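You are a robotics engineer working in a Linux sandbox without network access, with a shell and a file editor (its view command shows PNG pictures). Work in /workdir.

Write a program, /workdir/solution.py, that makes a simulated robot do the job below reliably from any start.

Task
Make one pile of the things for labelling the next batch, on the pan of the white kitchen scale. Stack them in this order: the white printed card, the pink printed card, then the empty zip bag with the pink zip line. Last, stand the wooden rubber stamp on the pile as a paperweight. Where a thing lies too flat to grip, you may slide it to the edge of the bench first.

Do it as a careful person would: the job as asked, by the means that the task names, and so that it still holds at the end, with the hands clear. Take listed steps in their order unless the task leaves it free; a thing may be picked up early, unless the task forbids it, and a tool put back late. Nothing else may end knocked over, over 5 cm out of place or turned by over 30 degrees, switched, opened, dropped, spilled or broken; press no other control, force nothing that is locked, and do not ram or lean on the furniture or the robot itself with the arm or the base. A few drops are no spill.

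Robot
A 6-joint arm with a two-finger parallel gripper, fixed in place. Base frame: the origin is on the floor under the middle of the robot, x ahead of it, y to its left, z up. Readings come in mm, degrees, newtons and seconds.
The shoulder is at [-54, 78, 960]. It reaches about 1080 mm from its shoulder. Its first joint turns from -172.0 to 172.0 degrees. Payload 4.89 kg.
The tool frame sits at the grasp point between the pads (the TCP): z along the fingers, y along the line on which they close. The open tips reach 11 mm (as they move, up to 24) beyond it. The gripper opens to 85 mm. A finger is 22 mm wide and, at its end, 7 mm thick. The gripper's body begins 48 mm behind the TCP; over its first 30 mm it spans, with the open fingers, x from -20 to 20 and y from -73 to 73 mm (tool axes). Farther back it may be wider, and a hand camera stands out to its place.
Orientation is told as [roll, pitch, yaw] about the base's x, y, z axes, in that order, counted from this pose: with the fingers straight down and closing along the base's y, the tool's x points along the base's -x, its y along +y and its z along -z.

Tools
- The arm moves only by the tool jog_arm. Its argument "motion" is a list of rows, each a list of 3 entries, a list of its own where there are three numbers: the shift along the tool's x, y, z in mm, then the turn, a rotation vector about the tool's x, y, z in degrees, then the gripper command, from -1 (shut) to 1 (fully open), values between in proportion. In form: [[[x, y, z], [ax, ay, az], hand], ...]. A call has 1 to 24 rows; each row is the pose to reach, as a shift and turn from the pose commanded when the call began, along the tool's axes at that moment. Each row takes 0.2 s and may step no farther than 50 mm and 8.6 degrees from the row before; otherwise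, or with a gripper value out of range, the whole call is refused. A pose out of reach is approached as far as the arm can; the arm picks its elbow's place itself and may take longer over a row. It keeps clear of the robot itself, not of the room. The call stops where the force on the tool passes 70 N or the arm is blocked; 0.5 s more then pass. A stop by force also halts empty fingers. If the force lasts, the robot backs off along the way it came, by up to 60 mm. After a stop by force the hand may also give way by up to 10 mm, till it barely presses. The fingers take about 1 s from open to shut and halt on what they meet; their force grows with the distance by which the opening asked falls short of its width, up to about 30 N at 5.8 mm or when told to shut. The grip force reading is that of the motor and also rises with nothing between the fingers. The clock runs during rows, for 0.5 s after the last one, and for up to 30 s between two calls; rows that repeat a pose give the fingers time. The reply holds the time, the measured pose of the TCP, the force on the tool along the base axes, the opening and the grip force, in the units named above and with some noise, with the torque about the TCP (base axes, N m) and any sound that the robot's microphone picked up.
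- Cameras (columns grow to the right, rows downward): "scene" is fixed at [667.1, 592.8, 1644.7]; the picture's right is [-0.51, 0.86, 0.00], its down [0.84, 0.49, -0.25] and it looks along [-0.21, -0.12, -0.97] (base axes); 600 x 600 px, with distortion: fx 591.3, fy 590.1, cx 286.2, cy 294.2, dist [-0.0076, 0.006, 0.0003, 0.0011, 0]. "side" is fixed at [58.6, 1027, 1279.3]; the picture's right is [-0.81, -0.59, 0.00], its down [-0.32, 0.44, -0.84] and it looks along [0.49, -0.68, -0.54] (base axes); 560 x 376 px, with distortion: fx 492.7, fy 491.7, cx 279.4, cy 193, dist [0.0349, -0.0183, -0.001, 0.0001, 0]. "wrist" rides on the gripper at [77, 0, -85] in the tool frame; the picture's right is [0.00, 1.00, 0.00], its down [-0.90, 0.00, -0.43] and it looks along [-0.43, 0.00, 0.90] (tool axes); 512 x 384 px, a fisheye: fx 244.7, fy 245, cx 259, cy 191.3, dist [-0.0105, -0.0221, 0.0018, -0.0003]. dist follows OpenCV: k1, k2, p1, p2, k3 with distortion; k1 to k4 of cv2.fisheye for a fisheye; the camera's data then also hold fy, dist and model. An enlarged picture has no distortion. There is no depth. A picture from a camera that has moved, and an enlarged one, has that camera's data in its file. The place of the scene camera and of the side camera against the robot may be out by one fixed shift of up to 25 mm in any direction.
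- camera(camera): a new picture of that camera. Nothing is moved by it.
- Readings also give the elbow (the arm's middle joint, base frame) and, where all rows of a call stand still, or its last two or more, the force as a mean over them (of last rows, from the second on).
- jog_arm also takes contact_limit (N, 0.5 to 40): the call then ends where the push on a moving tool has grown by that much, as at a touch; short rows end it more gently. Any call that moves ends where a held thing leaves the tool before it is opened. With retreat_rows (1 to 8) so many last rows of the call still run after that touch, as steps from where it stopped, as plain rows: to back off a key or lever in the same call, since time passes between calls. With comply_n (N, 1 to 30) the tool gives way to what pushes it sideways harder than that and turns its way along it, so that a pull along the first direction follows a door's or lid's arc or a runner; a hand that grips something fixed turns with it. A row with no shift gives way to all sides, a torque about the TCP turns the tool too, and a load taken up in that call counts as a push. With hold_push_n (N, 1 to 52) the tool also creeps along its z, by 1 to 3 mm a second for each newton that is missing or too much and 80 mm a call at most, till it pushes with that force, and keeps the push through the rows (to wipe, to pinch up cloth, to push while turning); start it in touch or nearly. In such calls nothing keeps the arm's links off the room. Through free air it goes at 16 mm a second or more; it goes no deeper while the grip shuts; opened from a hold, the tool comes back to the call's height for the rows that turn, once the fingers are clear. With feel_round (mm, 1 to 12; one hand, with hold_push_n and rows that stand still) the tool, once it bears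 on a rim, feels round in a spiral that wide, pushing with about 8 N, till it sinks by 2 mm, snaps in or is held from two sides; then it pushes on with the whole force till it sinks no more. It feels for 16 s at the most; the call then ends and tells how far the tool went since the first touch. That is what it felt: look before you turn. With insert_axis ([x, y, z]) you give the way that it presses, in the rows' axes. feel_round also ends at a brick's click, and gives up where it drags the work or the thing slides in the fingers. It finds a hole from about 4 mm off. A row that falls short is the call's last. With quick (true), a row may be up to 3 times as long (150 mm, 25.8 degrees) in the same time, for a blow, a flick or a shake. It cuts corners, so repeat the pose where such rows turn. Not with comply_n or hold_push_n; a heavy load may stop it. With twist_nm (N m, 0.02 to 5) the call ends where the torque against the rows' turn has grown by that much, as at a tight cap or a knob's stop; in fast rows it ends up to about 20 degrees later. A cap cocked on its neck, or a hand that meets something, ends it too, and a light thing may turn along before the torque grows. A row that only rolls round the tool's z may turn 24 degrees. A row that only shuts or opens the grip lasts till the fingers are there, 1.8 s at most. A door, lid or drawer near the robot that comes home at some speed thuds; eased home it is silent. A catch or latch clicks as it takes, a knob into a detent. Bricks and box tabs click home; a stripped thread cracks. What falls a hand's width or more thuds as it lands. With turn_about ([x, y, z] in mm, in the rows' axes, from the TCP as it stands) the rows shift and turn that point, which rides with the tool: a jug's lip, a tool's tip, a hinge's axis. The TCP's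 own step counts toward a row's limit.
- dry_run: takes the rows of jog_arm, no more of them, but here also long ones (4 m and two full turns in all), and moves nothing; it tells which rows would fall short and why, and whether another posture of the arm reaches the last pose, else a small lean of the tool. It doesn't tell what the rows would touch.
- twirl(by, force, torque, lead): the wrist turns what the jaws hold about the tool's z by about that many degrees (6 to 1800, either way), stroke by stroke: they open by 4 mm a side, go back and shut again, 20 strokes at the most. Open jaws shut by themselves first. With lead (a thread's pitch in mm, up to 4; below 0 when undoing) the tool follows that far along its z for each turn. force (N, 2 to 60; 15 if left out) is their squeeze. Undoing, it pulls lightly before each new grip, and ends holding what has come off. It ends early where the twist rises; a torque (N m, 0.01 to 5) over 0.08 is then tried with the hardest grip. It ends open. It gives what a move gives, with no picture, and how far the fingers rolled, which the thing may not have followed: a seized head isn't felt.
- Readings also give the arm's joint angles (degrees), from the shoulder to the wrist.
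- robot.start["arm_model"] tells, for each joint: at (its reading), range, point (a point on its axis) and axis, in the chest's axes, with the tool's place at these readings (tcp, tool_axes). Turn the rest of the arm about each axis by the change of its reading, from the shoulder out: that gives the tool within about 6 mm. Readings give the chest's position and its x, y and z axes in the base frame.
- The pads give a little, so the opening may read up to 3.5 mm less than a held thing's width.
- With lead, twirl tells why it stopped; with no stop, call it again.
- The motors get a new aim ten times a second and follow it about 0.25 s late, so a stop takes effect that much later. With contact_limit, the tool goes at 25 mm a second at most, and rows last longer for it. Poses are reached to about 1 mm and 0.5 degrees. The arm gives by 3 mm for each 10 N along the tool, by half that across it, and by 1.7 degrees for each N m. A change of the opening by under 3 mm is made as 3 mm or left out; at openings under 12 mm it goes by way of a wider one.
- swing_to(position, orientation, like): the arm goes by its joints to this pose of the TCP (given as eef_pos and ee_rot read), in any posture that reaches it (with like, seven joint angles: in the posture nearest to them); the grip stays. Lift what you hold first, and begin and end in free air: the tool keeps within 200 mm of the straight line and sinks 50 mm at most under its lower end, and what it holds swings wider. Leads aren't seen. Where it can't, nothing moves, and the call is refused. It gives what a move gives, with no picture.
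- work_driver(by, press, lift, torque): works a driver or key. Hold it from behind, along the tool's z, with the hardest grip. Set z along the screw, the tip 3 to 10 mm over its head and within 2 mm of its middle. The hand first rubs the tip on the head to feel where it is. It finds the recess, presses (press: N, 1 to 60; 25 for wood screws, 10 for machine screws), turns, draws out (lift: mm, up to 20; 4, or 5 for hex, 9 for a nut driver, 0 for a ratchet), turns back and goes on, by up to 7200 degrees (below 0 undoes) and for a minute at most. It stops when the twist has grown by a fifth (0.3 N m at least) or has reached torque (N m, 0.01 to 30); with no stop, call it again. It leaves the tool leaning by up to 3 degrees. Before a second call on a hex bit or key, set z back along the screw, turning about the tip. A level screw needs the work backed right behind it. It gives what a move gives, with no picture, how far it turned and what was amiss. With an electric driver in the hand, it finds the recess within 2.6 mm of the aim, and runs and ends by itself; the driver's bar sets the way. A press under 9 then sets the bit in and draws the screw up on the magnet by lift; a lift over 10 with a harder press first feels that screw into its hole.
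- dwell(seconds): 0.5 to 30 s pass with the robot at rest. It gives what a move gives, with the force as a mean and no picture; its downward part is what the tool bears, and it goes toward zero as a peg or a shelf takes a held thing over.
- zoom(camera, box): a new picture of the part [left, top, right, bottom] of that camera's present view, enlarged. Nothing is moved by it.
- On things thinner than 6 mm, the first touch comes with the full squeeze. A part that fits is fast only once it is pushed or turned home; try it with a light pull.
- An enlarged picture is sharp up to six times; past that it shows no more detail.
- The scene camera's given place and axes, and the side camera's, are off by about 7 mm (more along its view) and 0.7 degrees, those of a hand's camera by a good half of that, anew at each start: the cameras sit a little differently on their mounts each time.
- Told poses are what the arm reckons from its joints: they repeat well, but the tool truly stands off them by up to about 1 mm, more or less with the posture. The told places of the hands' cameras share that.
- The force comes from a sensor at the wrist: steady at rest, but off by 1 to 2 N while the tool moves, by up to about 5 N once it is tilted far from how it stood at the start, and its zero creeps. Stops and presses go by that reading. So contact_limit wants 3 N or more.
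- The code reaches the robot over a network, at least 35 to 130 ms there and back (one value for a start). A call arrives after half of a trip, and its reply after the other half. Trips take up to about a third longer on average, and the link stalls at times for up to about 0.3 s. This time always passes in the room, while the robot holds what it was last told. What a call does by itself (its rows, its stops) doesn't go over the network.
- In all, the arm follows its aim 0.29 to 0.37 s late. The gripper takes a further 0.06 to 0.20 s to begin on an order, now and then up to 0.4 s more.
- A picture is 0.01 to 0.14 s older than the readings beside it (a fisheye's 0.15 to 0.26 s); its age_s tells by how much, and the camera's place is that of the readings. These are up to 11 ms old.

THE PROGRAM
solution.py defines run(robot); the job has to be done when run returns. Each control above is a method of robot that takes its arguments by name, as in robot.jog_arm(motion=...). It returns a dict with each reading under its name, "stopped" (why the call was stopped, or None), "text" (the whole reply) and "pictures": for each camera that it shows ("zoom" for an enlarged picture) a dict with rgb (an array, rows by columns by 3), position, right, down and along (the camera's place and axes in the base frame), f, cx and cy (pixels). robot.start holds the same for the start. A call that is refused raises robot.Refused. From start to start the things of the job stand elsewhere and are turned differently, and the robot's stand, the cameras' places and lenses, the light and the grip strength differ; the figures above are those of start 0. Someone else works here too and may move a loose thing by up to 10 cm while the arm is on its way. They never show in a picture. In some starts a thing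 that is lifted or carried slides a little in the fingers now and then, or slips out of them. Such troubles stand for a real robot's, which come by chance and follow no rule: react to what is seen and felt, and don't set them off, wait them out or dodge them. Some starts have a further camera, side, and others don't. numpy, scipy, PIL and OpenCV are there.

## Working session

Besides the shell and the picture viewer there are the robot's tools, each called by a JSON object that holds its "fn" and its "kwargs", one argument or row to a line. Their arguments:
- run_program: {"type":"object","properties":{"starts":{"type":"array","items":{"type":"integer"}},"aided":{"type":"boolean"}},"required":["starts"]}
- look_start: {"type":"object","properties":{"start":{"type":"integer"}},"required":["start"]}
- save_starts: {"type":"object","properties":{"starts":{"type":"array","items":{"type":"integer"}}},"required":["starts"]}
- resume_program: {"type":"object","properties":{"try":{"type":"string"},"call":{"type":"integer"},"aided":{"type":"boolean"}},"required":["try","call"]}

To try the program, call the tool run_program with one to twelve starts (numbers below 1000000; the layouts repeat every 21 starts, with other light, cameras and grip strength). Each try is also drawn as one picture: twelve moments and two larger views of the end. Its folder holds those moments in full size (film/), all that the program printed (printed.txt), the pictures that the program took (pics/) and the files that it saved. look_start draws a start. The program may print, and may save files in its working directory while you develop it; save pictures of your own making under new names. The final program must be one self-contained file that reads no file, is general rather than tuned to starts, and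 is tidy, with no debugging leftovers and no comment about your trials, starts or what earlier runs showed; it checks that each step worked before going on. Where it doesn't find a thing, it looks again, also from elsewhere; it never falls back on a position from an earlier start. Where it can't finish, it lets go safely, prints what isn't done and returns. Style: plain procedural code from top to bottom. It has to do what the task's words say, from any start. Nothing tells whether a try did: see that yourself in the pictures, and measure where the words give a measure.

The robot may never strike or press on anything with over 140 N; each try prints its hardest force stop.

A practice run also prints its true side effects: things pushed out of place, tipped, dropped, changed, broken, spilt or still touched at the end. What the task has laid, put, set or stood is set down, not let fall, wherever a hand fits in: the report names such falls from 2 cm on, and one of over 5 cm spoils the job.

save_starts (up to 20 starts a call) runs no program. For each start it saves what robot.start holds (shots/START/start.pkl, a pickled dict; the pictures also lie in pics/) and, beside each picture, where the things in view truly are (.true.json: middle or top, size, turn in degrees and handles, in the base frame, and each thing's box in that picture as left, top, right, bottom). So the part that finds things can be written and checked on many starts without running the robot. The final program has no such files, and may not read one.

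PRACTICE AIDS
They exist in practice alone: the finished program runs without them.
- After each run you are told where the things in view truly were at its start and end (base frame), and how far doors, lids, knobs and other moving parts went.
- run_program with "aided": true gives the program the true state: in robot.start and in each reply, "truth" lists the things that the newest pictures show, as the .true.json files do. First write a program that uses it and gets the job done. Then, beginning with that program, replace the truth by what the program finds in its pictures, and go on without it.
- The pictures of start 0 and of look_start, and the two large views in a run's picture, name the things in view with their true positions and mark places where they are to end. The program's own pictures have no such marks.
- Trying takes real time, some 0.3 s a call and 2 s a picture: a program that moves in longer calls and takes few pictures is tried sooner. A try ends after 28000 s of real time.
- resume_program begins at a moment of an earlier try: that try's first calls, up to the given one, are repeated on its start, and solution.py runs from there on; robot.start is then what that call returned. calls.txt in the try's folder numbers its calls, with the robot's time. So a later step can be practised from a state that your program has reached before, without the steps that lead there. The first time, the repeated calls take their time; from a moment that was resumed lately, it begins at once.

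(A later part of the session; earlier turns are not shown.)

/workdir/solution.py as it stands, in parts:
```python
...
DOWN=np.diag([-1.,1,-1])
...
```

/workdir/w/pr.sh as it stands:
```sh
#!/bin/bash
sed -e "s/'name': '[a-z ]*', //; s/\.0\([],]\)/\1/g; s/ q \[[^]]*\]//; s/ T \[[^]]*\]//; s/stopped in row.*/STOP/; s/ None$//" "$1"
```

View /workdir/w/m.png

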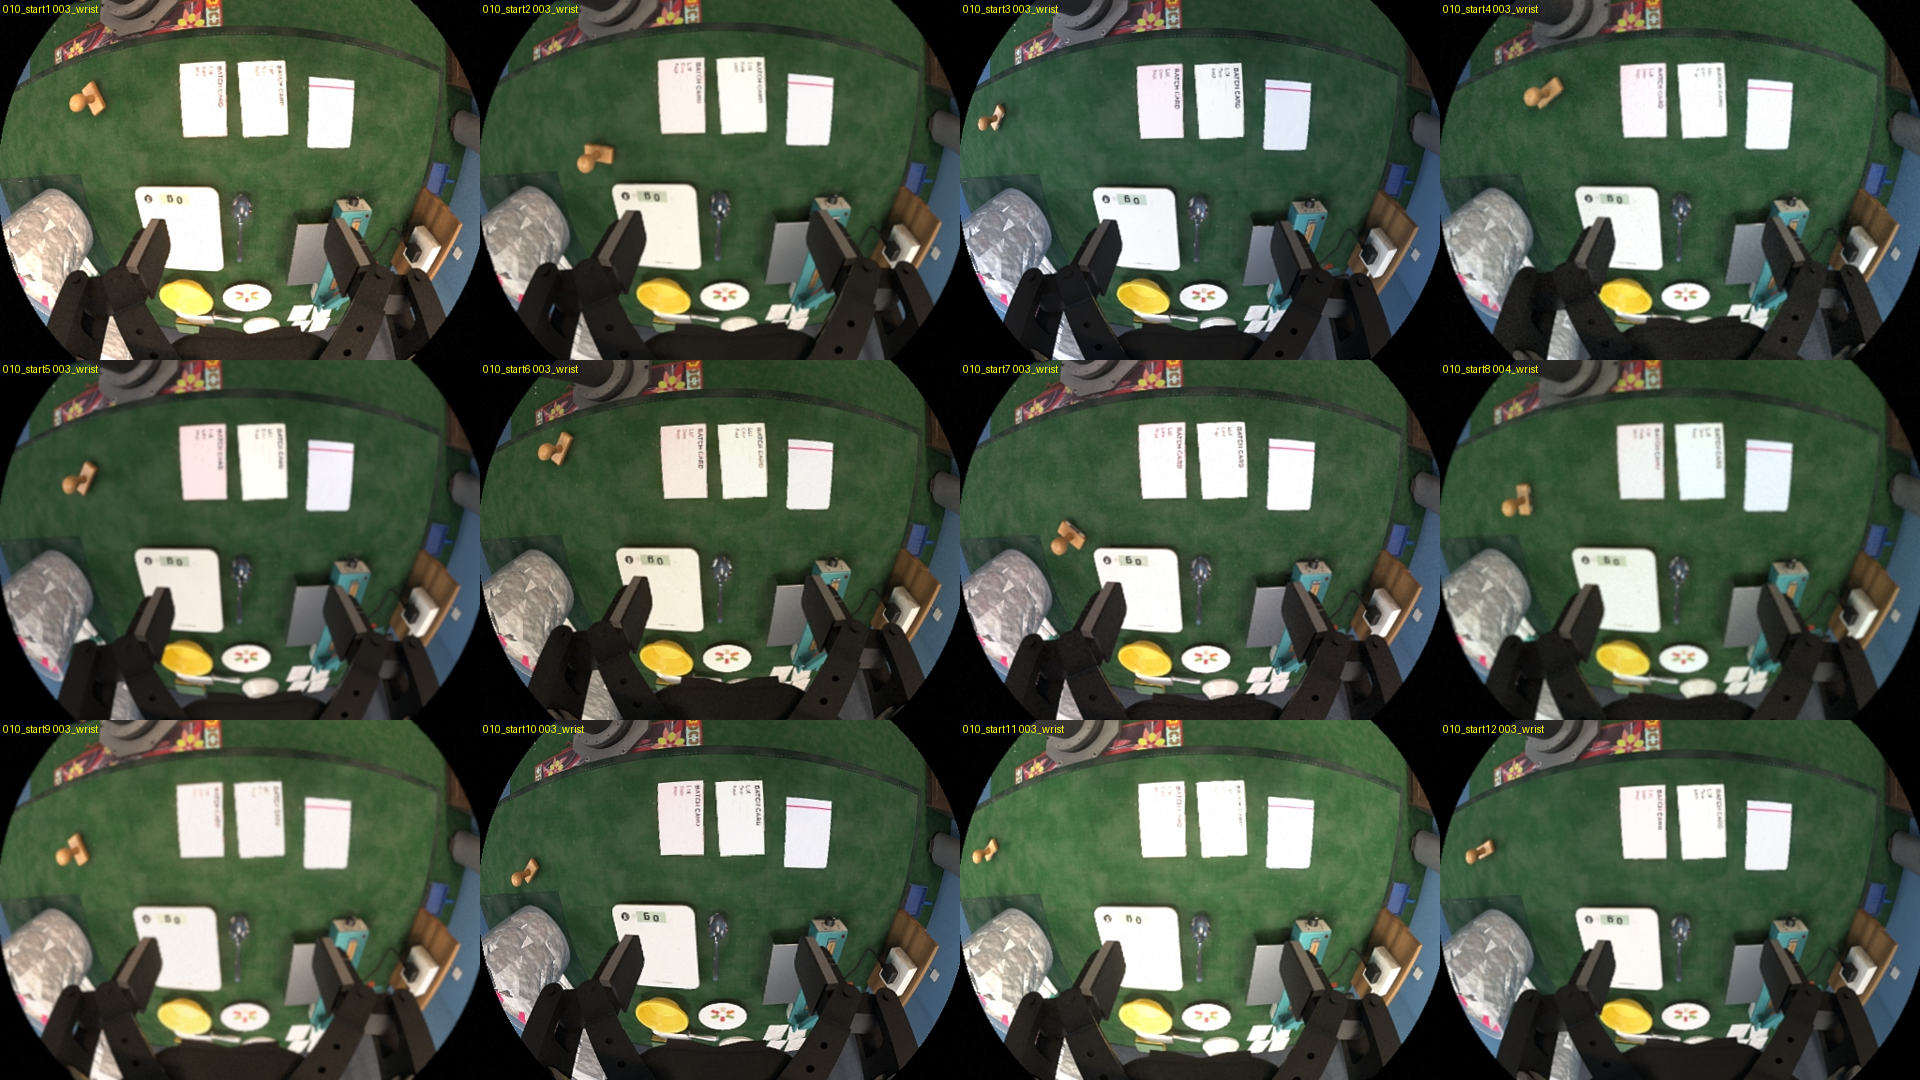

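```bash
cd /workdir && cat > w/a1.py <<'EOF'
import numpy as np, cv2, pickle
from scipy.spatial.transform import Rotation
np.set_printoptions(precision=1,suppress=True,linewidth=200)
UP=np.array([0,0,1.]); DOWN=np.diag([-1.,1,-1])
W={'n':0}
def heading(yaw): return np.array([np.cos(np.radians(yaw)),np.sin(np.radians(yaw)),0])
def edgewise(yaw,tilt):
    z=heading(yaw)*np.cos(np.radians(tilt))-UP*np.sin(np.radians(tilt)); x=heading(yaw+90)
    return np.c_[x,np.cross(z,x),z]
def upright(yaw,lean=0):
    return Rotation.from_euler('yz',[-lean,yaw],degrees=True).as_matrix()@DOWN
def pose():
    r=W['r']; return np.array(r['eef_pos'],float), Rotation.from_euler('xyz',r['ee_rot'],degrees=True).as_matrix()@DOWN
def tip_reach(g): return np.interp(g,[0,30,45,60,75,85],[24,23.7,22,19,15,11])
def over_tip(tip,R,g): return tip-tip_reach(g)*R[:,2]+g/2*R[:,1]*np.sign(R[2,1])
def follow(robot,stops,tag='',**kw):
    rows=[]; p,R=pose(); g=W['g']
    for p1,R1,g1,step in stops:
        rv=Rotation.from_matrix(R.T@R1).as_rotvec(degrees=True)
        n=int(max(1,np.ceil(np.linalg.norm(p1-p)/step),np.ceil(np.linalg.norm(rv)/7.5)))
        rows+=[(p+(p1-p)*k/n,R@Rotation.from_rotvec(rv*k/n,degrees=True).as_matrix(),g1) for k in range(1,n+1)]
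        p,R,g=p1,R1,g1
    W['g']=g
    for i in range(0,len(rows),24):
        p,R=pose()
        m=[[(R.T@(a-p)).tolist(),Rotation.from_matrix(R.T@b).as_rotvec(degrees=True).tolist(),c/42.5-1] for a,b,c in rows[i:i+24]]
        r=W['r']=robot.jog_arm(motion=m,**kw)
        print(tag,'t',r['time'],'p',r['eef_pos'],'r',r['ee_rot'],'F',r['force'],'o',r['opening'],r['finger_force'],'miss %.1f'%np.linalg.norm(pose()[0]-rows[i:i+24][-1][0]),r['stopped'] or '', r.get('sound') or '',flush=True)
        if r['stopped']: return False
    return True
def move(robot,p=None,R=None,g=None,step=42,tag='',**kw):
    p0,R0=pose()
    return follow(robot,[(p0 if p is None else np.array(p,float),R0 if R is None else R,W['g'] if g is None else g,step)],tag,**kw)
def project(pic,P):
    P=np.asarray(P,float); d=P-pic['position']
    x,y,z=d@pic['right'],d@pic['down'],d@pic['along']
    k=list(pic.get('dist',[0]*5)); 
    r=np.hypot(x,y)+1e-9; t=np.arctan2(r,z)
    s=t*(1+k[0]*t**2+k[1]*t**4+k[2]*t**6+k[3]*t**8)/r
    return np.stack([pic['cx']+pic['f']*x*s,pic['cy']+pic.get('fy',pic['f'])*y*s],-1)
T={}
def note(r):
    t=r['truth']; t=t['things'] if isinstance(t,dict) else t
    for x in t:
        x={k:v for k,v in x.items() if k not in('corners','box')}
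        old=T.get(x['name']); key='centre' if 'centre' in x else 'top' if 'top' in x else None
        if old and key and np.linalg.norm(np.array(old[key])-x[key])>2.5: print('      *',x['name'],old[key],'->',x[key],x.get('yaw',''),x.get('tilt',''),x.get('lies_open',''),x.get('top_z',''))
        T[x['name']]=x
def keep(r,cam,tag):
    note(r); W['n']+=1
    p=dict(r['pictures'][cam]); p['truth']=dict(T); p['eef_pos']=W['r']['eef_pos']; p['ee_rot']=W['r']['ee_rot']; p['opening']=W['r']['opening']
    pickle.dump(p,open('d%02d_%s.pkl'%(W['n'],tag),'wb')); return p
def look(robot,tag,cam='wrist'): return keep(robot.camera(camera=cam),cam,tag)
def wz(robot,pic,P,rad,tag):
    Q=np.array(P)+np.array([[a,b,0] for a in(-rad,0,rad) for b in(-rad,0,rad)])
    u=project(pic,Q); lo=np.maximum(u.min(0),0); hi=np.minimum(u.max(0),[512,384])
    if (hi-lo).min()<8: return
    return keep(robot.zoom(camera='wrist',box=[int(lo[0]),int(lo[1]),int(hi[0]),int(hi[1])]),'zoom',tag)
def sheet_pose(name):
    oc=np.array(T[name]['own_corners'],float); a,b=oc[1]-oc[0],oc[2]-oc[1]
    d=a if np.linalg.norm(a)>np.linalg.norm(b) else b
    yaw=(np.degrees(np.arctan2(d[1],d[0]))+90)%180-90
    c=np.array(T[name]['centre'],float); c[2]=720
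    return c,yaw
def do_sheet(robot,name,key,ex,level):
    limp=key=='bag'; length=125 if limp else 127; over=28 if limp else 36
    c,yaw=sheet_pose(name)
    move(robot,c+[0,-50,140],edgewise(0,90),30,tag='over')
    pic=look(robot,key+'_over')
    c,yaw=sheet_pose(name)
    if 'z'+key not in W:
        W['z'+key]=1; wz(robot,pic,c+[25,0,0],22,key+'_colour')
    if T[name]['centre'][2]>728 or T[name]['centre'][2]<715: print('NOT ON BENCH',T[name]); return 'giveup'
    press=c+12*heading(yaw)
    follow(robot,[(press+[0,0,70],edgewise(yaw,90),30,42),(press+[0,0,33],edgewise(yaw,90),30,20)],'down')
    move(robot,press+[0,0,13],step=4,contact_limit=3,tag='touch')
    look(robot,key+'_press')
    c2,yaw2=sheet_pose(name)
    if np.linalg.norm(c2-c)>8:
        print('MOVED'); move(robot,pose()[0]+[0,0,100]); return 'again'
    p=pose()[0]
    move(robot,[ex-over+length/2+12,p[1],p[2]],edgewise(0,90),step=9,hold_push_n=5,tag='slide')
    look(robot,key+'_slid')
    p=pose()[0]
    follow(robot,[(p+[0,0,15],pose()[1],30,15),(p+[-12,-50,116],pose()[1],30,42)],'up')
    look(robot,key+'_edge')
    c,yaw=sheet_pose(name); print('overhang',ex-(c[0]-length/2),'yaw',yaw,T[name]['own_corners'])
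    R=edgewise(0,22); near=c-length/2*heading(yaw)
    tip=lambda x,z: over_tip(np.array([ex+x,near[1],720.+z]),R,50)
    follow(robot,[(tip(-over-16,45),R,50,42),(tip(-over-16,-23),R,50,25),(tip(-12,-23),R,50,15)],'under')
    move(robot,tip(-3,-23),step=5,contact_limit=4,tag='in')
    look(robot,key+'_around')
    move(robot,tip(-3,1),step=6,tag='raise')
    p=pose()[0]
    follow(robot,[(p,R,0,42)]*2,'shut')
    look(robot,key+'_held')
    if W['r']['opening']<0.7:
        print('EMPTY'); move(robot,g=50); move(robot,pose()[0]+[-60,0,0]); move(robot,pose()[0]+[0,0,130]); return 'again'
    oc=np.array(T[name]['own_corners']); nr=oc[np.argsort(oc[:,0])[:2]].mean(0)
    print('depth',(p+24*R[:,2]-nr)@R[:,2])
    L=length-(over-2)
    pan=np.array(T['kitchen scale pan']['top'],float)
    R2=edgewise(0,46); z=R2[:,2]
    far=pan+[length/2-(0 if limp else 8),0,level]
    arc=lambda a: far-L*np.cos(np.radians(a))*heading(0)+L*np.sin(np.radians(a))*UP
    top=far+[-10,0,L+22] if limp else arc(52)+[0,0,25]
    ok=follow(robot,[(p+[0,0,130 if limp else 90],R,0,20),(top-24*z,R2,0,25)],'carry')
    look(robot,key+'_above')
    if not ok or W['r']['opening']<0.7:
        print('LOST',W['r']['text']); look(robot,key+'_lostscene','scene'); move(robot,pose()[0]+[0,0,40]); return 'again'
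    pan2=np.array(T['kitchen scale pan']['top'],float); far+=pan2-pan
    angs=[82,76,70,64,58,52,46,40,35,30,25,22] if limp else [54,50,46,42,38,34]
    st=[(far+[-10,0,L+5]-24*z,R2,0,12)] if limp else []
    st+=[(arc(a)-24*z,R2,0,14) for a in angs]
    follow(robot,st,'arc')
    h0=L*np.sin(np.radians(angs[-1]))
    st=[]
    for h,g in zip(np.linspace(h0,9,8)[1:],np.linspace(0,60,8)[1:]):
        tipp=far+[-np.sqrt(L*L-h*h)-((h0-h)*.15 if limp else 0),0,h]
        st.append((over_tip(tipp,R2,g),R2,g,42))
    st.append((st[-1][0]+[-45,0,0],R2,60,6))
    follow(robot,st,'release')
    p=pose()[0]
    follow(robot,[(p+[-10,0,40],R2,60,20),(pan2+[-10,-60,130],edgewise(0,90),85,42)],'back')
    pic=look(robot,key+'_pile')
    wz(robot,pic,pan2,78,key+'_pilezoom')
    c,yaw=sheet_pose(name); print('LAID',key,(c-pan2)[:2],'yaw %.1f'%yaw,T[name])
    return 'done' if np.linalg.norm((c-pan2)[:2])<40 else 'again'
def do_stamp(robot):
    name='rubber stamp'
    c=np.array(T[name]['centre'],float); c[2]=720
    pan=np.array(T['kitchen scale pan']['top'],float)
    move(robot,[c[0]+20,max(c[1],pan[1]-120),940],upright(0,0),85,tag='tostamp')
    R=upright(0,20)
    move(robot,c+[0,0,63]-130*R[:,2],R,85,tag='stampview')
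    pic=look(robot,'stamp_over')
    c=np.array(T[name]['centre'],float); c[2]=720
    if T[name].get('tilt',0)>10: print('STAMP LIES',T[name]); return 'giveup'
    move(robot,c+[0,0,63]-55*R[:,2],R,70,tag='pre')
    pic=look(robot,'stamp_pre')
    c=np.array(T[name]['centre'],float); c[2]=720
    move(robot,c+[0,0,63]-55*R[:,2],R,70,tag='pre2')
    move(robot,c+[0,0,63],step=14,tag='at')
    look(robot,'stamp_around')
    p=pose()[0]; follow(robot,[(p,R,0,42)]*2,'shut')
    look(robot,'stamp_held')
    if W['r']['opening']<20:
        print('EMPTY'); move(robot,g=70); move(robot,p+[0,0,100]); return 'again'
    ok=follow(robot,[(p+[0,0,45],R,0,12),(pan+[0,0,63+27],R,0,25)],'carry')
    look(robot,'stamp_above')
    if not ok or W['r']['opening']<20:
        print('LOST',W['r']['text']); look(robot,'stamp_lostscene','scene'); move(robot,pose()[0]+[0,0,100]); return 'again'
    pan=np.array(T['kitchen scale pan']['top'],float)
    move(robot,pan+[0,0,55],step=4,contact_limit=3,tag='set')
    look(robot,'stamp_set')
    p=pose()[0]; follow(robot,[(p,R,70,42)]*2,'open')
    follow(robot,[(p-60*R[:,2],R,70,15),(p-130*R[:,2],R,85,30)],'leave')
    pic=look(robot,'stamp_end'); wz(robot,pic,pan,78,'stamp_endzoom')
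    print('STOOD',np.array(T[name]['centre'])-pan,T[name]); return 'done'
def run(robot):
    W['r']=robot.start; W['g']=85; note(robot.start)
    c=np.array(T['spare white card']['centre'],float); ex=c[0]-125
    p,R=pose()
    follow(robot,[(np.array([p[0],p[1],max(p[2],1020)]),R,85,42),(np.array([c[0]+40,c[1]-60,1020]),upright(0),85,42)],'survey')
    look(robot,'survey')
    for level,(name,key) in enumerate([('spare white card','white'),('batch card','pink'),('large zip bag','bag')]):
        for k in range(3):
            print('=====',key,k)
            res=do_sheet(robot,name,key,ex,level*1.5)
            if res!='again': break
        if res!='done': print('FAILED',key); break
    for k in range(3):
        print('===== stamp',k)
        if do_stamp(robot)!='again': break
EOF
cp w/a1.py solution.py; python3 -c "
exec(open('w/a1.py').read())
print(upright(0,20), edgewise(0,90), upright(-90))"
```

```text
[[-0.9  0.   0.3]
 [ 0.   1.   0. ]
 [-0.3  0.  -0.9]] [[ 0.  1.  0.]
 [ 1. -0.  0.]
 [ 0.  0. -1.]] [[-0.  1.  0.]
 [ 1.  0.  0.]
 [ 0.  0. -1.]]
```

{"fn": "run_program", "kwargs": {
  "starts": [1,2],
  "aided": true
}}

```text
start 1: the program ran to its end; ended at 127 s after 90 calls; force stops 0; side effects: none; picture: runs/011_start1/film.png
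truly, at the start (base frame, mm): spare white card middle [540.0, 560.0, 722.0], its own corners [[479.0, 518.0, 720.0], [606.0, 527.0, 720.0], [601.0, 602.0, 720.0], [474.0, 593.0, 720.0]], 100% lying open; kitchen scale pan top [823.0, 395.0, 738.0], turned -90.0 degrees; batch card middle [540.0, 460.0, 722.0], its own corners [[477.0, 422.0, 720.0], [603.0, 422.0, 720.0], [603.0, 498.0, 720.0], [477.0, 498.0, 720.0]], 100% lying open; large zip bag middle [558.0, 680.0, 721.0], its own corners [[624.0, 640.0, 721.0], [621.0, 725.0, 721.0], [496.0, 720.0, 720.0], [499.0, 635.0, 720.0]], 100% lying open; rubber stamp middle [513.0, 246.0, 759.0], turned 26.0 degrees; kitchen scale tare button middle [719.0, 340.0, 739.0], slid to -0.0 (shut 0.0, open 2.0)
truly, at the end (base frame, mm): spare white card middle [826.0, 394.0, 739.0], its own corners [[763.0, 356.0, 738.0], [890.0, 356.0, 738.0], [890.0, 432.0, 738.0], [763.0, 432.0, 738.0]], 100% lying open; kitchen scale pan top [823.0, 395.0, 738.0], turned -90.0 degrees; batch card middle [820.0, 395.0, 739.0], its own corners [[756.0, 357.0, 739.0], [883.0, 357.0, 739.0], [883.0, 433.0, 739.0], [756.0, 433.0, 739.0]], 100% lying open; large zip bag middle [831.0, 395.0, 740.0], its own corners [[895.0, 354.0, 738.0], [893.0, 439.0, 738.0], [770.0, 436.0, 740.0], [772.0, 351.0, 740.0]], 100% lying open; rubber stamp middle [824.0, 395.0, 779.0], turned 26.0 degrees; kitchen scale middle [805.0, 395.0, 729.0], turned -90.0 degrees; kitchen scale tare button middle [719.0, 340.0, 739.0], slid to -0.0 (shut 0.0, open 2.0); spoon middle [805.0, 520.0, 729.0], turned 178.0 degrees; mixed cracker bag middle [800.0, 132.0, 887.0], turned -167.0 degrees; mixed cracker bag middle [779.0, 124.0, 827.0], turned -142.0 degrees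; mixed cracker bag middle [871.0, 119.0, 890.0], turned 145.0 degrees; small yellow bowl middle [1015.0, 375.0, 744.0], turned 0.0 degrees; mixed cracker bag middle [774.0, 87.0, 914.0], turned -171.0 degrees; mixed cracker bag middle [844.0, 120.0, 820.0], turned 154.0 degrees; mixed cracker bag middle [732.0, 88.0, 908.0], turned -110.0 degrees; mixed cracker bag middle [836.0, 91.0, 891.0], turned 18.0 degrees
truly, parts that move: kitchen scale tare button slides from 0 (shut) to 2 (open) mm: -0 at the start, -0 to -0 on the way, -0 at the end; sealer timer dial turns from -120 (shut) to 120 (open) degrees: -85.7 at the start, -85.7 to -85.7 on the way, -85.7 at the end; sealer arm turns from -22 (shut) to 0 (open) degrees: -22 at the start, -22 to -22 on the way, -22 at the end
   * mixed cracker bag [800.0, 132.0, 887.0] -> [773.0, 47.0, 818.0] -142.0 23  
carry t 120.4 p [823.0, 395.1, 828.7] r [-0.2, -20.2, 0.0] F [-2.0, -0.4, -0.9] o 30.9 19.9 miss 0.7  
      * rubber stamp [513.0, 247.0, 759.0] -> [823.0, 395.0, 804.0] 26.0 1  
      * mixed cracker bag [773.0, 47.0, 818.0] -> [800.0, 132.0, 887.0] -167.0 96  
      * mixed cracker bag [800.0, 132.0, 887.0] -> [779.0, 124.0, 827.0] -142.0 105  
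set t 122.8 p [822.9, 395.2, 803.0] r [-0.2, -20.3, 0.0] F [-1.9, -0.2, 0.3] o 30.9 19.9 miss 10.0 stopped in row 9: the force on the tool changed by as much as was asked; the commanded pose now lies on the row's line, as far along as the tool got 
      * rubber stamp [823.0, 395.0, 804.0] -> [823.0, 395.0, 779.0] 26.0 1  
      * mixed cracker bag [779.0, 124.0, 827.0] -> [814.0, 125.0, 755.0] -92.0 96  
      * mixed cracker bag [814.0, 125.0, 755.0] -> [779.0, 124.0, 827.0] -142.0 105  
      * mixed cracker bag [779.0, 124.0, 827.0] -> [800.0, 132.0, 887.0] -167.0 96  
open t 124.6 p [822.5, 394.7, 802.8] r [0.3, -19.8, -0.2] F [-1.6, 0.1, -0.4] o 70.5 0.0 miss 0.7  
leave t 126.9 p [777.5, 395.8, 924.7] r [-0.2, -20.3, 0.0] F [-1.5, -0.1, -0.9] o 85.2 0.0 miss 1.2  
      * mixed cracker bag [800.0, 132.0, 887.0] -> [779.0, 124.0, 827.0] -142.0 105  
      * mixed cracker bag [779.0, 124.0, 827.0] -> [871.0, 119.0, 890.0] 145.0 98  
      * mixed cracker bag [871.0, 119.0, 890.0] -> [774.0, 87.0, 914.0] -171.0 59  
      * mixed cracker bag [774.0, 87.0, 914.0] -> [844.0, 120.0, 820.0] 154.0 113  
      * mixed cracker bag [844.0, 120.0, 820.0] -> [732.0, 88.0, 908.0] -110.0 97  
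      * mixed cracker bag [732.0, 88.0, 908.0] -> [836.0, 91.0, 891.0] 18.0 44  
      * mixed cracker bag [836.0, 91.0, 891.0] -> [800.0, 132.0, 887.0] -167.0 96  
      * mixed cracker bag [800.0, 132.0, 887.0] -> [779.0, 124.0, 827.0] -142.0 105  
      * mixed cracker bag [779.0, 124.0, 827.0] -> [871.0, 119.0, 890.0] 145.0 98  
      * mixed cracker bag [871.0, 119.0, 890.0] -> [774.0, 87.0, 914.0] -171.0 59  
      * mixed cracker bag [774.0, 87.0, 914.0] -> [844.0, 120.0, 820.0] 154.0 113  
      * mixed cracker bag [844.0, 120.0, 820.0] -> [732.0, 88.0, 908.0] -110.0 97  
      * mixed cracker bag [732.0, 88.0, 908.0] -> [836.0, 91.0, 891.0] 18.0 44  
STOOD [ 1.  0. 41.] {'name': 'rubber stamp', 'centre': [824.0, 395.0, 779.0], 'size': [62.0, 32.0, 78.0], 'yaw': 26.0, 'tilt': 0, 'foot_top_z': [740.0, 818.0], 'handles': [[824.0, 395.0, 801.0]]}

start 2: the program ran to its end; ended at 127 s after 90 calls; force stops 0; side effects: none; picture: runs/011_start2/film.png
truly, at the start (base frame, mm): spare white card middle [490.0, 560.0, 722.0], its own corners [[429.0, 518.0, 720.0], [556.0, 527.0, 720.0], [551.0, 602.0, 720.0], [424.0, 593.0, 720.0]], 100% lying open; kitchen scale pan top [773.0, 395.0, 738.0], turned -90.0 degrees; batch card middle [490.0, 460.0, 722.0], its own corners [[427.0, 422.0, 720.0], [553.0, 422.0, 720.0], [553.0, 498.0, 720.0], [427.0, 498.0, 720.0]], 100% lying open; large zip bag middle [508.0, 680.0, 721.0], its own corners [[574.0, 640.0, 721.0], [571.0, 725.0, 721.0], [446.0, 720.0, 720.0], [449.0, 635.0, 720.0]], 100% lying open; rubber stamp middle [583.0, 294.0, 759.0], turned 79.0 degrees; mixed cracker bag middle [682.0, 88.0, 908.0], turned -110.0 degrees; mixed cracker bag middle [724.0, 87.0, 914.0],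 turned -171.0 degrees; mixed cracker bag middle [674.0, 81.0, 851.0], turned -123.0 degrees; mixed cracker bag middle [663.0, 21.0, 886.0], turned -76.0 degrees; mixed cracker bag middle [750.0, 132.0, 887.0], turned -167.0 degrees; mixed cracker bag middle [692.0, 57.0, 860.0], turned -78.0 degrees; mixed cracker bag middle [720.0, 29.0, 908.0], turned -90.0 degrees; mixed cracker bag middle [729.0, 34.0, 889.0], turned 152.0 degrees; mixed cracker bag middle [729.0, 124.0, 827.0], turned -142.0 degrees; mixed cracker bag middle [722.0, -3.0, 918.0], turned 154.0 degrees; mixed cracker bag middle [786.0, 91.0, 891.0], turned 18.0 degrees
truly, at the end (base frame, mm): spare white card middle [780.0, 395.0, 739.0], its own corners [[716.0, 356.0, 738.0], [843.0, 358.0, 738.0], [843.0, 434.0, 738.0], [716.0, 432.0, 738.0]], 100% lying open; kitchen scale pan top [773.0, 395.0, 738.0], turned -90.0 degrees; batch card middle [771.0, 396.0, 739.0], its own corners [[708.0, 358.0, 739.0], [835.0, 359.0, 739.0], [835.0, 435.0, 739.0], [708.0, 434.0, 739.0]], 100% lying open; large zip bag middle [768.0, 394.0, 740.0], its own corners [[831.0, 350.0, 740.0], [833.0, 435.0, 740.0], [708.0, 437.0, 740.0], [707.0, 353.0, 740.0]], 100% lying open; rubber stamp middle [772.0, 396.0, 779.0], turned 80.0 degrees; kitchen scale middle [755.0, 395.0, 729.0], turned -90.0 degrees; kitchen scale tare button middle [669.0, 340.0, 739.0], slid to -0.0 (shut 0.0, open 2.0); spoon middle [755.0, 520.0, 729.0], turned 178.0 degrees; mixed cracker bag middle [750.0, 132.0, 887.0], turned -167.0 degrees; mixed cracker bag middle [729.0, 124.0, 827.0], turned -142.0 degrees; mixed cracker bag middle [821.0, 119.0, 890.0], turned 145.0 degrees; small yellow bowl middle [965.0, 375.0, 744.0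], turned 0.0 degrees; mixed cracker bag middle [794.0, 120.0, 820.0], turned 154.0 degrees; mixed cracker bag middle [724.0, 87.0, 914.0], turned -171.0 degrees; mixed cracker bag middle [682.0, 88.0, 908.0], turned -110.0 degrees; mixed cracker bag middle [786.0, 91.0, 891.0], turned 18.0 degrees
truly, parts that move: kitchen scale tare button slides from 0 (shut) to 2 (open) mm: -0 at the start, -0 to -0 on the way, -0 at the end; sealer timer dial turns from -120 (shut) to 120 (open) degrees: -85.7 at the start, -85.7 to -85.7 on the way, -85.7 at the end; sealer arm turns from -22 (shut) to 0 (open) degrees: -22 at the start, -22 to -22 on the way, -22 at the end
9  
      * mixed cracker bag [671.0, 48.0, 770.0] -> [754.0, 91.0, 763.0] -108.0 46  
carry t 120.3 p [773.1, 394.5, 827.6] r [-0.2, -20.0, 0.3] F [1.2, -0.3, -0.3] o 30.8 37.1 miss 0.6  
      * rubber stamp [583.0, 294.0, 759.0] -> [773.0, 395.0, 803.0] 79.0 3  
      * mixed cracker bag [754.0, 91.0, 763.0] -> [750.0, 132.0, 887.0] -167.0 96  
      * mixed cracker bag [750.0, 132.0, 887.0] -> [729.0, 124.0, 827.0] -142.0 105  
set t 122.8 p [773.3, 395.6, 803.1] r [-0.1, -20.1, 0.3] F [1.3, -0.1, 0.9] o 30.8 36.6 miss 10.1 stopped in row 9: the force on the tool changed by as much as was asked; the commanded pose now lies on the row's line, as far along as the tool got 
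      * rubber stamp [773.0, 395.0, 803.0] -> [773.0, 396.0, 779.0] 79.0 3  
      * mixed cracker bag [729.0, 124.0, 827.0] -> [764.0, 125.0, 755.0] -92.0 96  
      * mixed cracker bag [764.0, 125.0, 755.0] -> [729.0, 124.0, 827.0] -142.0 105  
open t 124.6 p [773.3, 394.9, 803.0] r [0.4, -20.0, -0.5] F [1.1, 0.1, 0.0] o 70.5 0.0 miss 0.7  
leave t 126.9 p [729.3, 396.0, 925.0] r [-0.1, -19.8, 0.2] F [1.2, 0.0, -0.7] o 85.2 0.2 miss 0.7  
      * mixed cracker bag [729.0, 124.0, 827.0] -> [750.0, 132.0, 887.0] -167.0 96  
      * mixed cracker bag [750.0, 132.0, 887.0] -> [729.0, 124.0, 827.0] -142.0 105  
      * mixed cracker bag [729.0, 124.0, 827.0] -> [821.0, 119.0, 890.0] 145.0 98  
      * mixed cracker bag [821.0, 119.0, 890.0] -> [794.0, 120.0, 820.0] 154.0 113  
      * mixed cracker bag [794.0, 120.0, 820.0] -> [724.0, 87.0, 914.0] -171.0 59  
      * mixed cracker bag [724.0, 87.0, 914.0] -> [682.0, 88.0, 908.0] -110.0 97  
      * mixed cracker bag [682.0, 88.0, 908.0] -> [786.0, 91.0, 891.0] 18.0 44  
      * mixed cracker bag [786.0, 91.0, 891.0] -> [750.0, 132.0, 887.0] -167.0 96  
      * mixed cracker bag [750.0, 132.0, 887.0] -> [729.0, 124.0, 827.0] -142.0 105  
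      * mixed cracker bag [729.0, 124.0, 827.0] -> [821.0, 119.0, 890.0] 145.0 98  
      * mixed cracker bag [821.0, 119.0, 890.0] -> [794.0, 120.0, 820.0] 154.0 113  
      * mixed cracker bag [794.0, 120.0, 820.0] -> [724.0, 87.0, 914.0] -171.0 59  
      * mixed cracker bag [724.0, 87.0, 914.0] -> [682.0, 88.0, 908.0] -110.0 97  
      * mixed cracker bag [682.0, 88.0, 908.0] -> [786.0, 91.0, 891.0] 18.0 44  
STOOD [-1.  1. 41.] {'name': 'rubber stamp', 'centre': [772.0, 396.0, 779.0], 'size': [62.0, 32.0, 78.0], 'yaw': 80.0, 'tilt': 1, 'foot_top_z': [740.0, 818.0], 'handles': [[772.0, 396.0, 801.0]]}
```

```bash
cd /workdir && grep -v "mixed cracker" runs/011_start1/printed.txt | sed -e 's/stopped in row.*/STOP/' | cut -c1-230 | head -90; ls runs/011_start1; du -sh runs/011_start1; df -h /workdir | tail -1
```

```text
survey t 2.5 p [580.0, 500.3, 1020.0] r [-0.1, 0.1, 0.0] F [-0.1, -0.4, 0.1] o 85.2 0.0 miss 0.3  
===== white 0
over t 5.9 p [539.7, 510.1, 860.3] r [0.0, -0.1, -90.1] F [0.3, -0.3, 0.4] o 30.0 0.0 miss 0.4  
down t 7.8 p [552.2, 561.6, 752.9] r [0.0, 0.0, -85.9] F [-0.2, -0.7, 0.4] o 30.0 0.1 miss 0.8  
touch t 9.2 p [552.4, 561.7, 744.4] r [0.0, 0.1, -85.9] F [0.1, -0.5, 0.9] o 30.0 0.1 miss 11.4 STOP
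slide t 12.2 p [455.8, 561.1, 744.4] r [0.4, 0.1, -89.7] F [2.2, -0.5, 5.2] o 30.9 0.5 miss 1.4  
      * spare white card [540.0, 560.0, 721.0] -> [445.0, 561.0, 720.0]   1.0 721.0
up t 14.0 p [442.7, 511.0, 857.6] r [0.2, 0.1, -89.7] F [0.1, 0.0, 0.0] o 30.0 0.1 miss 3.0  
overhang 35.5 yaw 0.0 [[380.0, 523.0, 717.0], [507.0, 523.0, 720.0], [507.0, 598.0, 720.0], [380.0, 598.0, 717.0]]
under t 18.0 p [392.9, 561.6, 727.9] r [67.9, 0.0, -90.3] F [-4.0, -0.8, -0.8] o 50.1 0.0 miss 0.6  
in t 19.0 p [402.5, 560.9, 727.9] r [67.9, 0.0, -90.3] F [-4.4, -0.9, -0.7] o 50.1 0.0 miss 0.6  
raise t 20.8 p [401.5, 561.1, 752.1] r [67.9, 0.0, -90.3] F [-4.1, -1.1, -1.2] o 50.1 0.0 miss 0.4  
shut t 22.5 p [401.5, 561.0, 752.1] r [67.9, 0.0, -89.9] F [-3.9, -0.9, -0.8] o 1.5 19.5 miss 0.1  
      * spare white card [443.0, 561.0, 720.0] -> [452.0, 560.0, 736.0]   0.98 756.0
depth 34.634486297149465
carry t 27.9 p [804.6, 394.6, 854.4] r [44.4, 0.1, -89.7] F [-3.8, -0.4, -0.8] o 1.5 20.1 miss 0.9  
      * spare white card [452.0, 560.0, 736.0] -> [839.0, 394.0, 815.0]   0.73 862.0
arc t 30.1 p [784.0, 394.9, 807.5] r [43.6, -0.3, -90.3] F [-3.0, -0.4, -0.4] o 1.5 19.6 miss 0.8  
release t 33.8 p [749.7, 395.0, 781.6] r [44.0, 0.1, -89.9] F [-2.5, -0.1, -0.9] o 60.3 0.1 miss 0.4  
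back t 36.2 p [812.6, 335.1, 867.4] r [0.1, 0.2, -90.3] F [-0.2, 0.1, -0.4] o 85.2 0.0 miss 0.7  
      * spare white card [839.0, 394.0, 815.0] -> [826.0, 394.0, 740.0]   1.0 741.0
LAID white [ 3. -1.] yaw -0.5 {'name': 'spare white card', 'centre': [826.0, 394.0, 740.0], 'top_z': 741.0, 'own_corners': [[762.0, 357.0, 738.0], [889.0, 356.0, 738.0], [889.0, 432.0, 738.0], [763.0, 433.0, 738.0]], 'lies_open': 
===== pink 0
over t 38.5 p [539.1, 409.0, 860.2] r [0.3, -0.2, -89.9] F [0.3, -0.4, 0.0] o 30.0 0.0 miss 1.4  
down t 40.4 p [552.3, 460.5, 752.5] r [-0.4, -0.2, -89.9] F [0.2, -0.2, 0.4] o 30.0 0.1 miss 0.8  
touch t 41.9 p [552.5, 460.5, 744.5] r [-0.3, -0.1, -89.9] F [0.2, -0.1, 1.0] o 30.0 0.0 miss 11.5 STOP
slide t 44.9 p [454.3, 460.5, 744.5] r [0.1, 0.0, -89.9] F [1.2, -0.9, 3.7] o 30.0 0.0 miss 0.2  
      * batch card [540.0, 460.0, 721.0] -> [443.0, 460.0, 720.0]   1.0 721.0
up t 46.5 p [442.0, 409.5, 857.7] r [0.0, 0.1, -89.9] F [0.2, 0.1, -0.5] o 30.0 0.0 miss 3.0  
overhang 36.5 yaw 0.0 [[379.0, 422.0, 717.0], [506.0, 422.0, 720.0], [506.0, 498.0, 720.0], [379.0, 498.0, 717.0]]
under t 50.5 p [393.7, 460.9, 728.1] r [67.9, 0.1, -90.2] F [-4.4, -0.8, -0.6] o 50.1 0.1 miss 1.2  
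in t 51.5 p [400.6, 459.2, 728.3] r [68.0, 0.1, -90.2] F [-4.3, -0.6, -0.8] o 50.1 0.1 miss 1.5  
raise t 53.1 p [402.8, 459.9, 751.8] r [68.0, 0.1, -90.2] F [-3.9, -0.8, -0.8] o 50.1 0.0 miss 0.9  
shut t 54.8 p [402.8, 459.8, 751.8] r [68.0, 0.1, -89.7] F [-3.5, -0.5, -0.8] o 1.5 19.5 miss 0.1  
      * batch card [442.0, 460.0, 720.0] -> [452.0, 460.0, 736.0]   1.0 756.0
depth 36.13951058281905
carry t 60.0 p [803.6, 393.8, 855.8] r [44.2, -0.2, -90.4] F [-3.2, -0.3, -0.7] o 1.5 19.9 miss 1.7  
      * batch card [452.0, 460.0, 736.0] -> [838.0, 394.0, 817.0]   0.71 865.0
arc t 62.2 p [785.0, 395.4, 808.4] r [43.8, -0.2, -90.0] F [-2.7, 0.0, -0.4] o 1.5 20.1 miss 0.6  
release t 65.9 p [749.3, 395.4, 783.6] r [43.9, 0.4, -89.9] F [-2.9, -0.2, -1.0] o 60.3 0.1 miss 0.7  
back t 68.3 p [812.8, 334.5, 867.3] r [0.3, 0.0, -89.9] F [0.1, -0.5, -0.6] o 85.2 0.0 miss 0.9  
      * batch card [838.0, 394.0, 817.0] -> [820.0, 395.0, 741.0]   1.0 742.0
LAID pink [-3.  0.] yaw 0.0 {'name': 'batch card', 'centre': [820.0, 395.0, 741.0], 'top_z': 742.0, 'own_corners': [[756.0, 357.0, 738.0], [883.0, 357.0, 739.0], [883.0, 433.0, 739.0], [756.0, 433.0, 738.0]], 'lies_open': 1.0}
===== bag 0
over t 71.4 p [558.1, 629.9, 860.8] r [-0.1, 0.0, -89.9] F [0.6, -0.7, 0.1] o 30.9 0.1 miss 0.8  
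down t 73.3 p [570.0, 680.8, 752.2] r [-0.2, -0.1, -88.0] F [0.0, -0.6, 0.2] o 30.9 0.1 miss 0.9  
touch t 74.8 p [570.2, 681.0, 744.4] r [-0.2, -0.1, -88.0] F [0.2, -0.2, 0.8] o 30.9 0.0 miss 11.4 STOP
slide t 78.3 p [462.7, 680.4, 744.0] r [0.2, -0.1, -90.0] F [1.5, -0.2, 5.8] o 30.3 0.2 miss 1.4  
      * large zip bag [558.0, 680.0, 721.0] -> [452.0, 680.0, 721.0]   1.0 727.0
up t 79.9 p [449.3, 629.7, 857.6] r [0.0, -0.1, -90.0] F [0.1, -0.1, -0.3] o 30.0 0.0 miss 2.9  
overhang 26.5 yaw 0.0 [[515.0, 637.0, 722.0], [515.0, 722.0, 722.0], [392.0, 722.0, 716.0], [393.0, 637.0, 716.0]]
under t 83.9 p [394.0, 680.6, 728.2] r [68.1, 0.1, -89.7] F [-4.3, -0.5, -0.4] o 50.1 0.0 miss 1.3  
in t 85.0 p [401.3, 680.3, 727.3] r [68.1, 0.1, -89.7] F [-4.4, -0.7, -0.4] o 50.1 0.0 miss 1.0  
raise t 86.8 p [402.2, 680.0, 752.5] r [68.1, 0.1, -89.7] F [-3.8, -0.7, -0.8] o 50.1 0.0 miss 0.5  
shut t 88.5 p [402.2, 680.1, 752.6] r [68.1, 0.1, -90.1] F [-3.9, -0.2, -1.0] o 1.5 19.8 miss 0.1  
      * large zip bag [451.0, 680.0, 720.0] -> [461.0, 680.0, 732.0]   1.0 752.0
depth 21.197916652559055
carry t 94.1 p [754.9, 459.4, 879.7] r [49.6, -0.1, -90.0] F [-3.4, -0.3, -0.7] o 1.5 19.6 miss 0.5  
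carry t 95.7 p [858.4, 394.6, 878.5] r [43.8, -0.1, -89.9] F [-3.8, -0.2, -0.7] o 1.5 19.7 miss 1.0  
      * large zip bag [461.0, 680.0, 732.0] -> [877.0, 395.0, 823.0]   0.24 879.0
arc t 99.3 p [777.3, 395.4, 795.5] r [43.9, -0.1, -90.0] F [-2.7, -0.5, -0.4] o 1.5 19.9 miss 0.5  
release t 103.0 p [746.4, 395.4, 784.5] r [43.9, 0.4, -89.9] F [-3.0, -0.4, -0.6] o 60.9 0.0 miss 0.5  
back t 105.6 p [812.3, 335.2, 868.3] r [0.0, -0.2, -90.3] F [-0.4, -0.3, -0.1] o 85.2 0.1 miss 0.8  
      * large zip bag [877.0, 395.0, 823.0] -> [831.0, 395.0, 742.0]   1.0 747.0
LAID bag [8. 0.] yaw 1.4 {'name': 'large zip bag', 'centre': [831.0, 395.0, 742.0], 'top_z': 747.0, 'own_corners': [[895.0, 354.0, 738.0], [893.0, 439.0, 738.0], [770.0, 436.0, 740.0], [772.0, 351.0, 740.0]], 'lies_open': 1.0}
===== stamp 0
tostamp t 109.1 p [532.7, 274.1, 939.2] r [0.2, -0.1, -0.1] F [0.1, -0.1, -0.1] o 85.2 0.1 miss 1.2  
stampview t 110.4 p [468.9, 246.0, 906.1] r [-0.1, -20.1, 0.0] F [-1.6, 0.0, 0.0] o 85.2 0.0 miss 1.0  
pre t 111.8 p [493.8, 245.9, 833.7] r [-0.2, -19.9, 0.0] F [-2.1, -0.3, -0.1] o 70.5 0.0 miss 1.1  
pre2 t 112.8 p [494.6, 245.8, 834.9] r [-0.2, -20.0, 0.0] F [-1.7, -0.2, -0.6] o 70.5 0.1 miss 0.5  
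at t 114.2 p [513.0, 246.7, 783.3] r [0.2, -19.9, 0.3] F [-1.8, 0.1, -0.5] o 70.5 0.1 miss 0.8  
shut t 116.0 p [513.0, 246.7, 783.7] r [0.0, -19.9, -0.1] F [-1.4, 0.0, 0.7] o 30.9 20.2 miss 0.4  
carry t 120.4 p [823.0, 395.1, 828.7] r [-0.2, -20.2, 0.0] F [-2.0, -0.4, -0.9] o 30.9 19.9 miss 0.7  
      * rubber stamp [513.0, 247.0, 759.0] -> [823.0, 395.0, 804.0] 26.0 1  
set t 122.8 p [822.9, 395.2, 803.0] r [-0.2, -20.3, 0.0] F [-1.9, -0.2, 0.3] o 30.9 19.9 miss 10.0 STOP
      * rubber stamp [823.0, 395.0, 804.0] -> [823.0, 395.0, 779.0] 26.0 1  
open t 124.6 p [822.5, 394.7, 802.8] r [0.3, -19.8, -0.2] F [-1.6, 0.1, -0.4] o 70.5 0.0 miss 0.7  
leave t 126.9 p [777.5, 395.8, 924.7] r [-0.2, -20.3, 0.0] F [-1.5, -0.1, -0.9] o 85.2 0.0 miss 1.2  
STOOD [ 1.  0. 41.] {'name': 'rubber stamp', 'centre': [824.0, 395.0, 779.0], 'size': [62.0, 32.0, 78.0], 'yaw': 26.0, 'tilt': 0, 'foot_top_z': [740.0, 818.0], 'handles': [[824.0, 395.0, 801.0]]}
calls.txt
d01_survey.pkl
d02_white_over.pkl
d03_white_colour.pkl
d04_white_press.pkl
d05_white_slid.pkl
d06_white_edge.pkl
d07_white_around.pkl
d08_white_held.pkl
d09_white_above.pkl
d10_white_pile.pkl
d11_white_pilezoom.pkl
d12_pink_over.pkl
d13_pink_colour.pkl
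d14_pink_press.pkl
d15_pink_slid.pkl
d16_pink_edge.pkl
d17_pink_around.pkl
d18_pink_held.pkl
d19_pink_above.pkl
d20_pink_pile.pkl
d21_pink_pilezoom.pkl
d22_bag_over.pkl
d23_bag_colour.pkl
d24_bag_press.pkl
d25_bag_slid.pkl
d26_bag_edge.pkl
d27_bag_around.pkl
d28_bag_held.pkl
d29_bag_above.pkl
d30_bag_pile.pkl
d31_bag_pilezoom.pkl
d32_stamp_over.pkl
d33_stamp_pre.pkl
d34_stamp_around.pkl
d35_stamp_held.pkl
d36_stamp_above.pkl
d37_stamp_set.pkl
d38_stamp_end.pkl
d39_stamp_endzoom.pkl
film
film.png
pics
printed.txt
solution.py
41M	runs/011_start1
/dev/vda        252G  1.8G   80G   3% /
```

View /workdir/runs/011_start1/film.png

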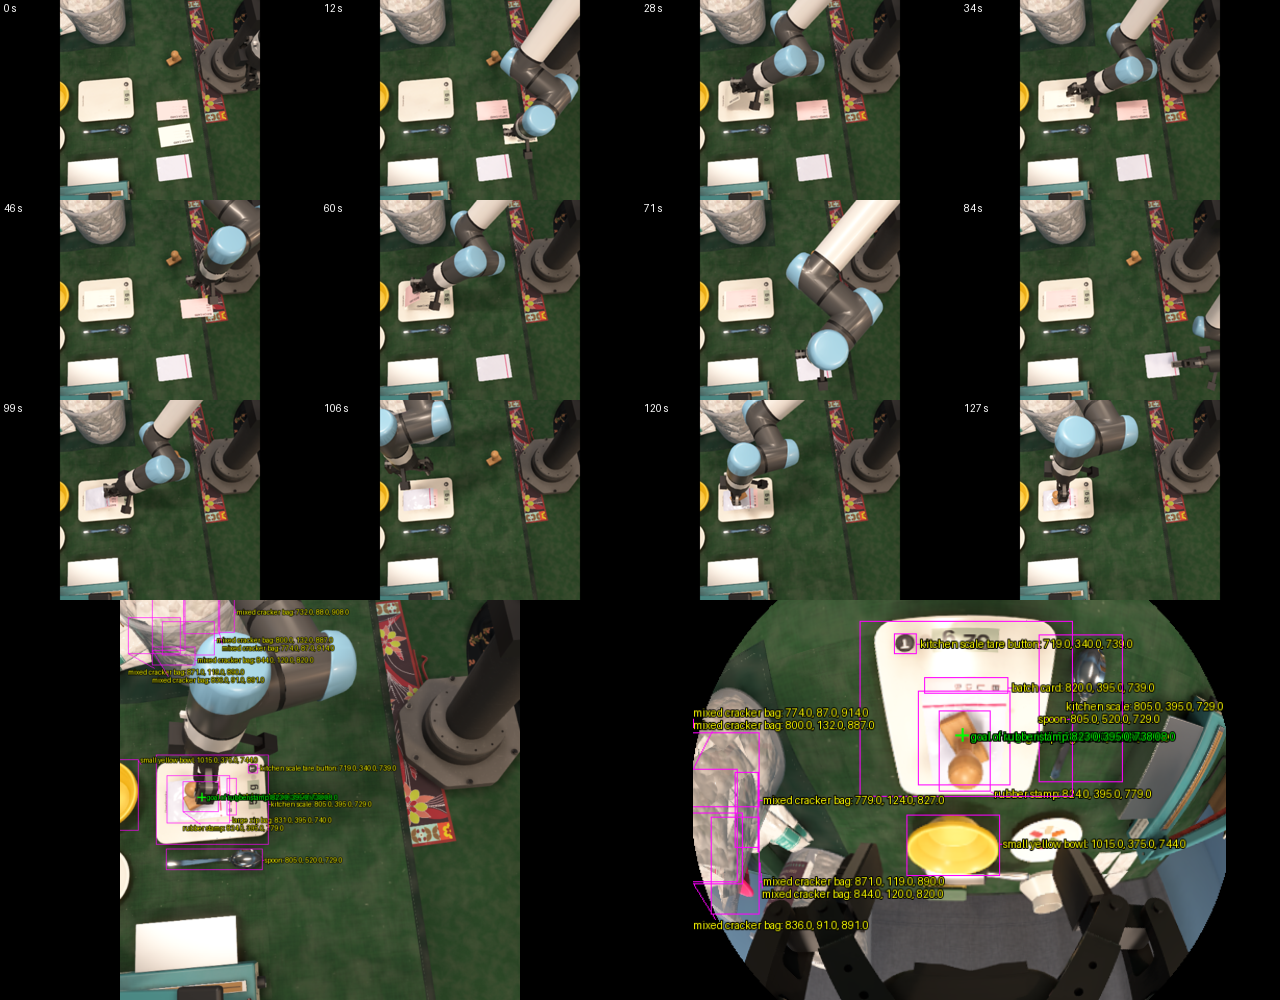

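```bash
cd /workdir && python3 - <<'EOF'
s=open('w/a1.py').read()
s=s.replace("W={'n':0}\n","""W={'n':0}
import builtins
def print(*a,**k):
    with open('log.txt','a') as f: builtins.print(*a,file=f)
    if str(a[0]).split()[0] in('MOVED','EMPTY','LOST','FAILED','NOT','STAMP'): builtins.print(*[str(x)[:200] for x in a],flush=True)
""")
s=s.replace("        x={k:v for k,v in x.items() if k not in('corners','box')}\n","        x={k:v for k,v in x.items() if k not in('corners','box')}\n        if 'cracker' in x['name']: continue\n")
s=s.replace("r['stopped'] or ''","(r['stopped'] or '')[:70]")
open('w/a1.py','w').write(s)
EOF
cp w/a1.py solution.py
```

```text
(no output)
```

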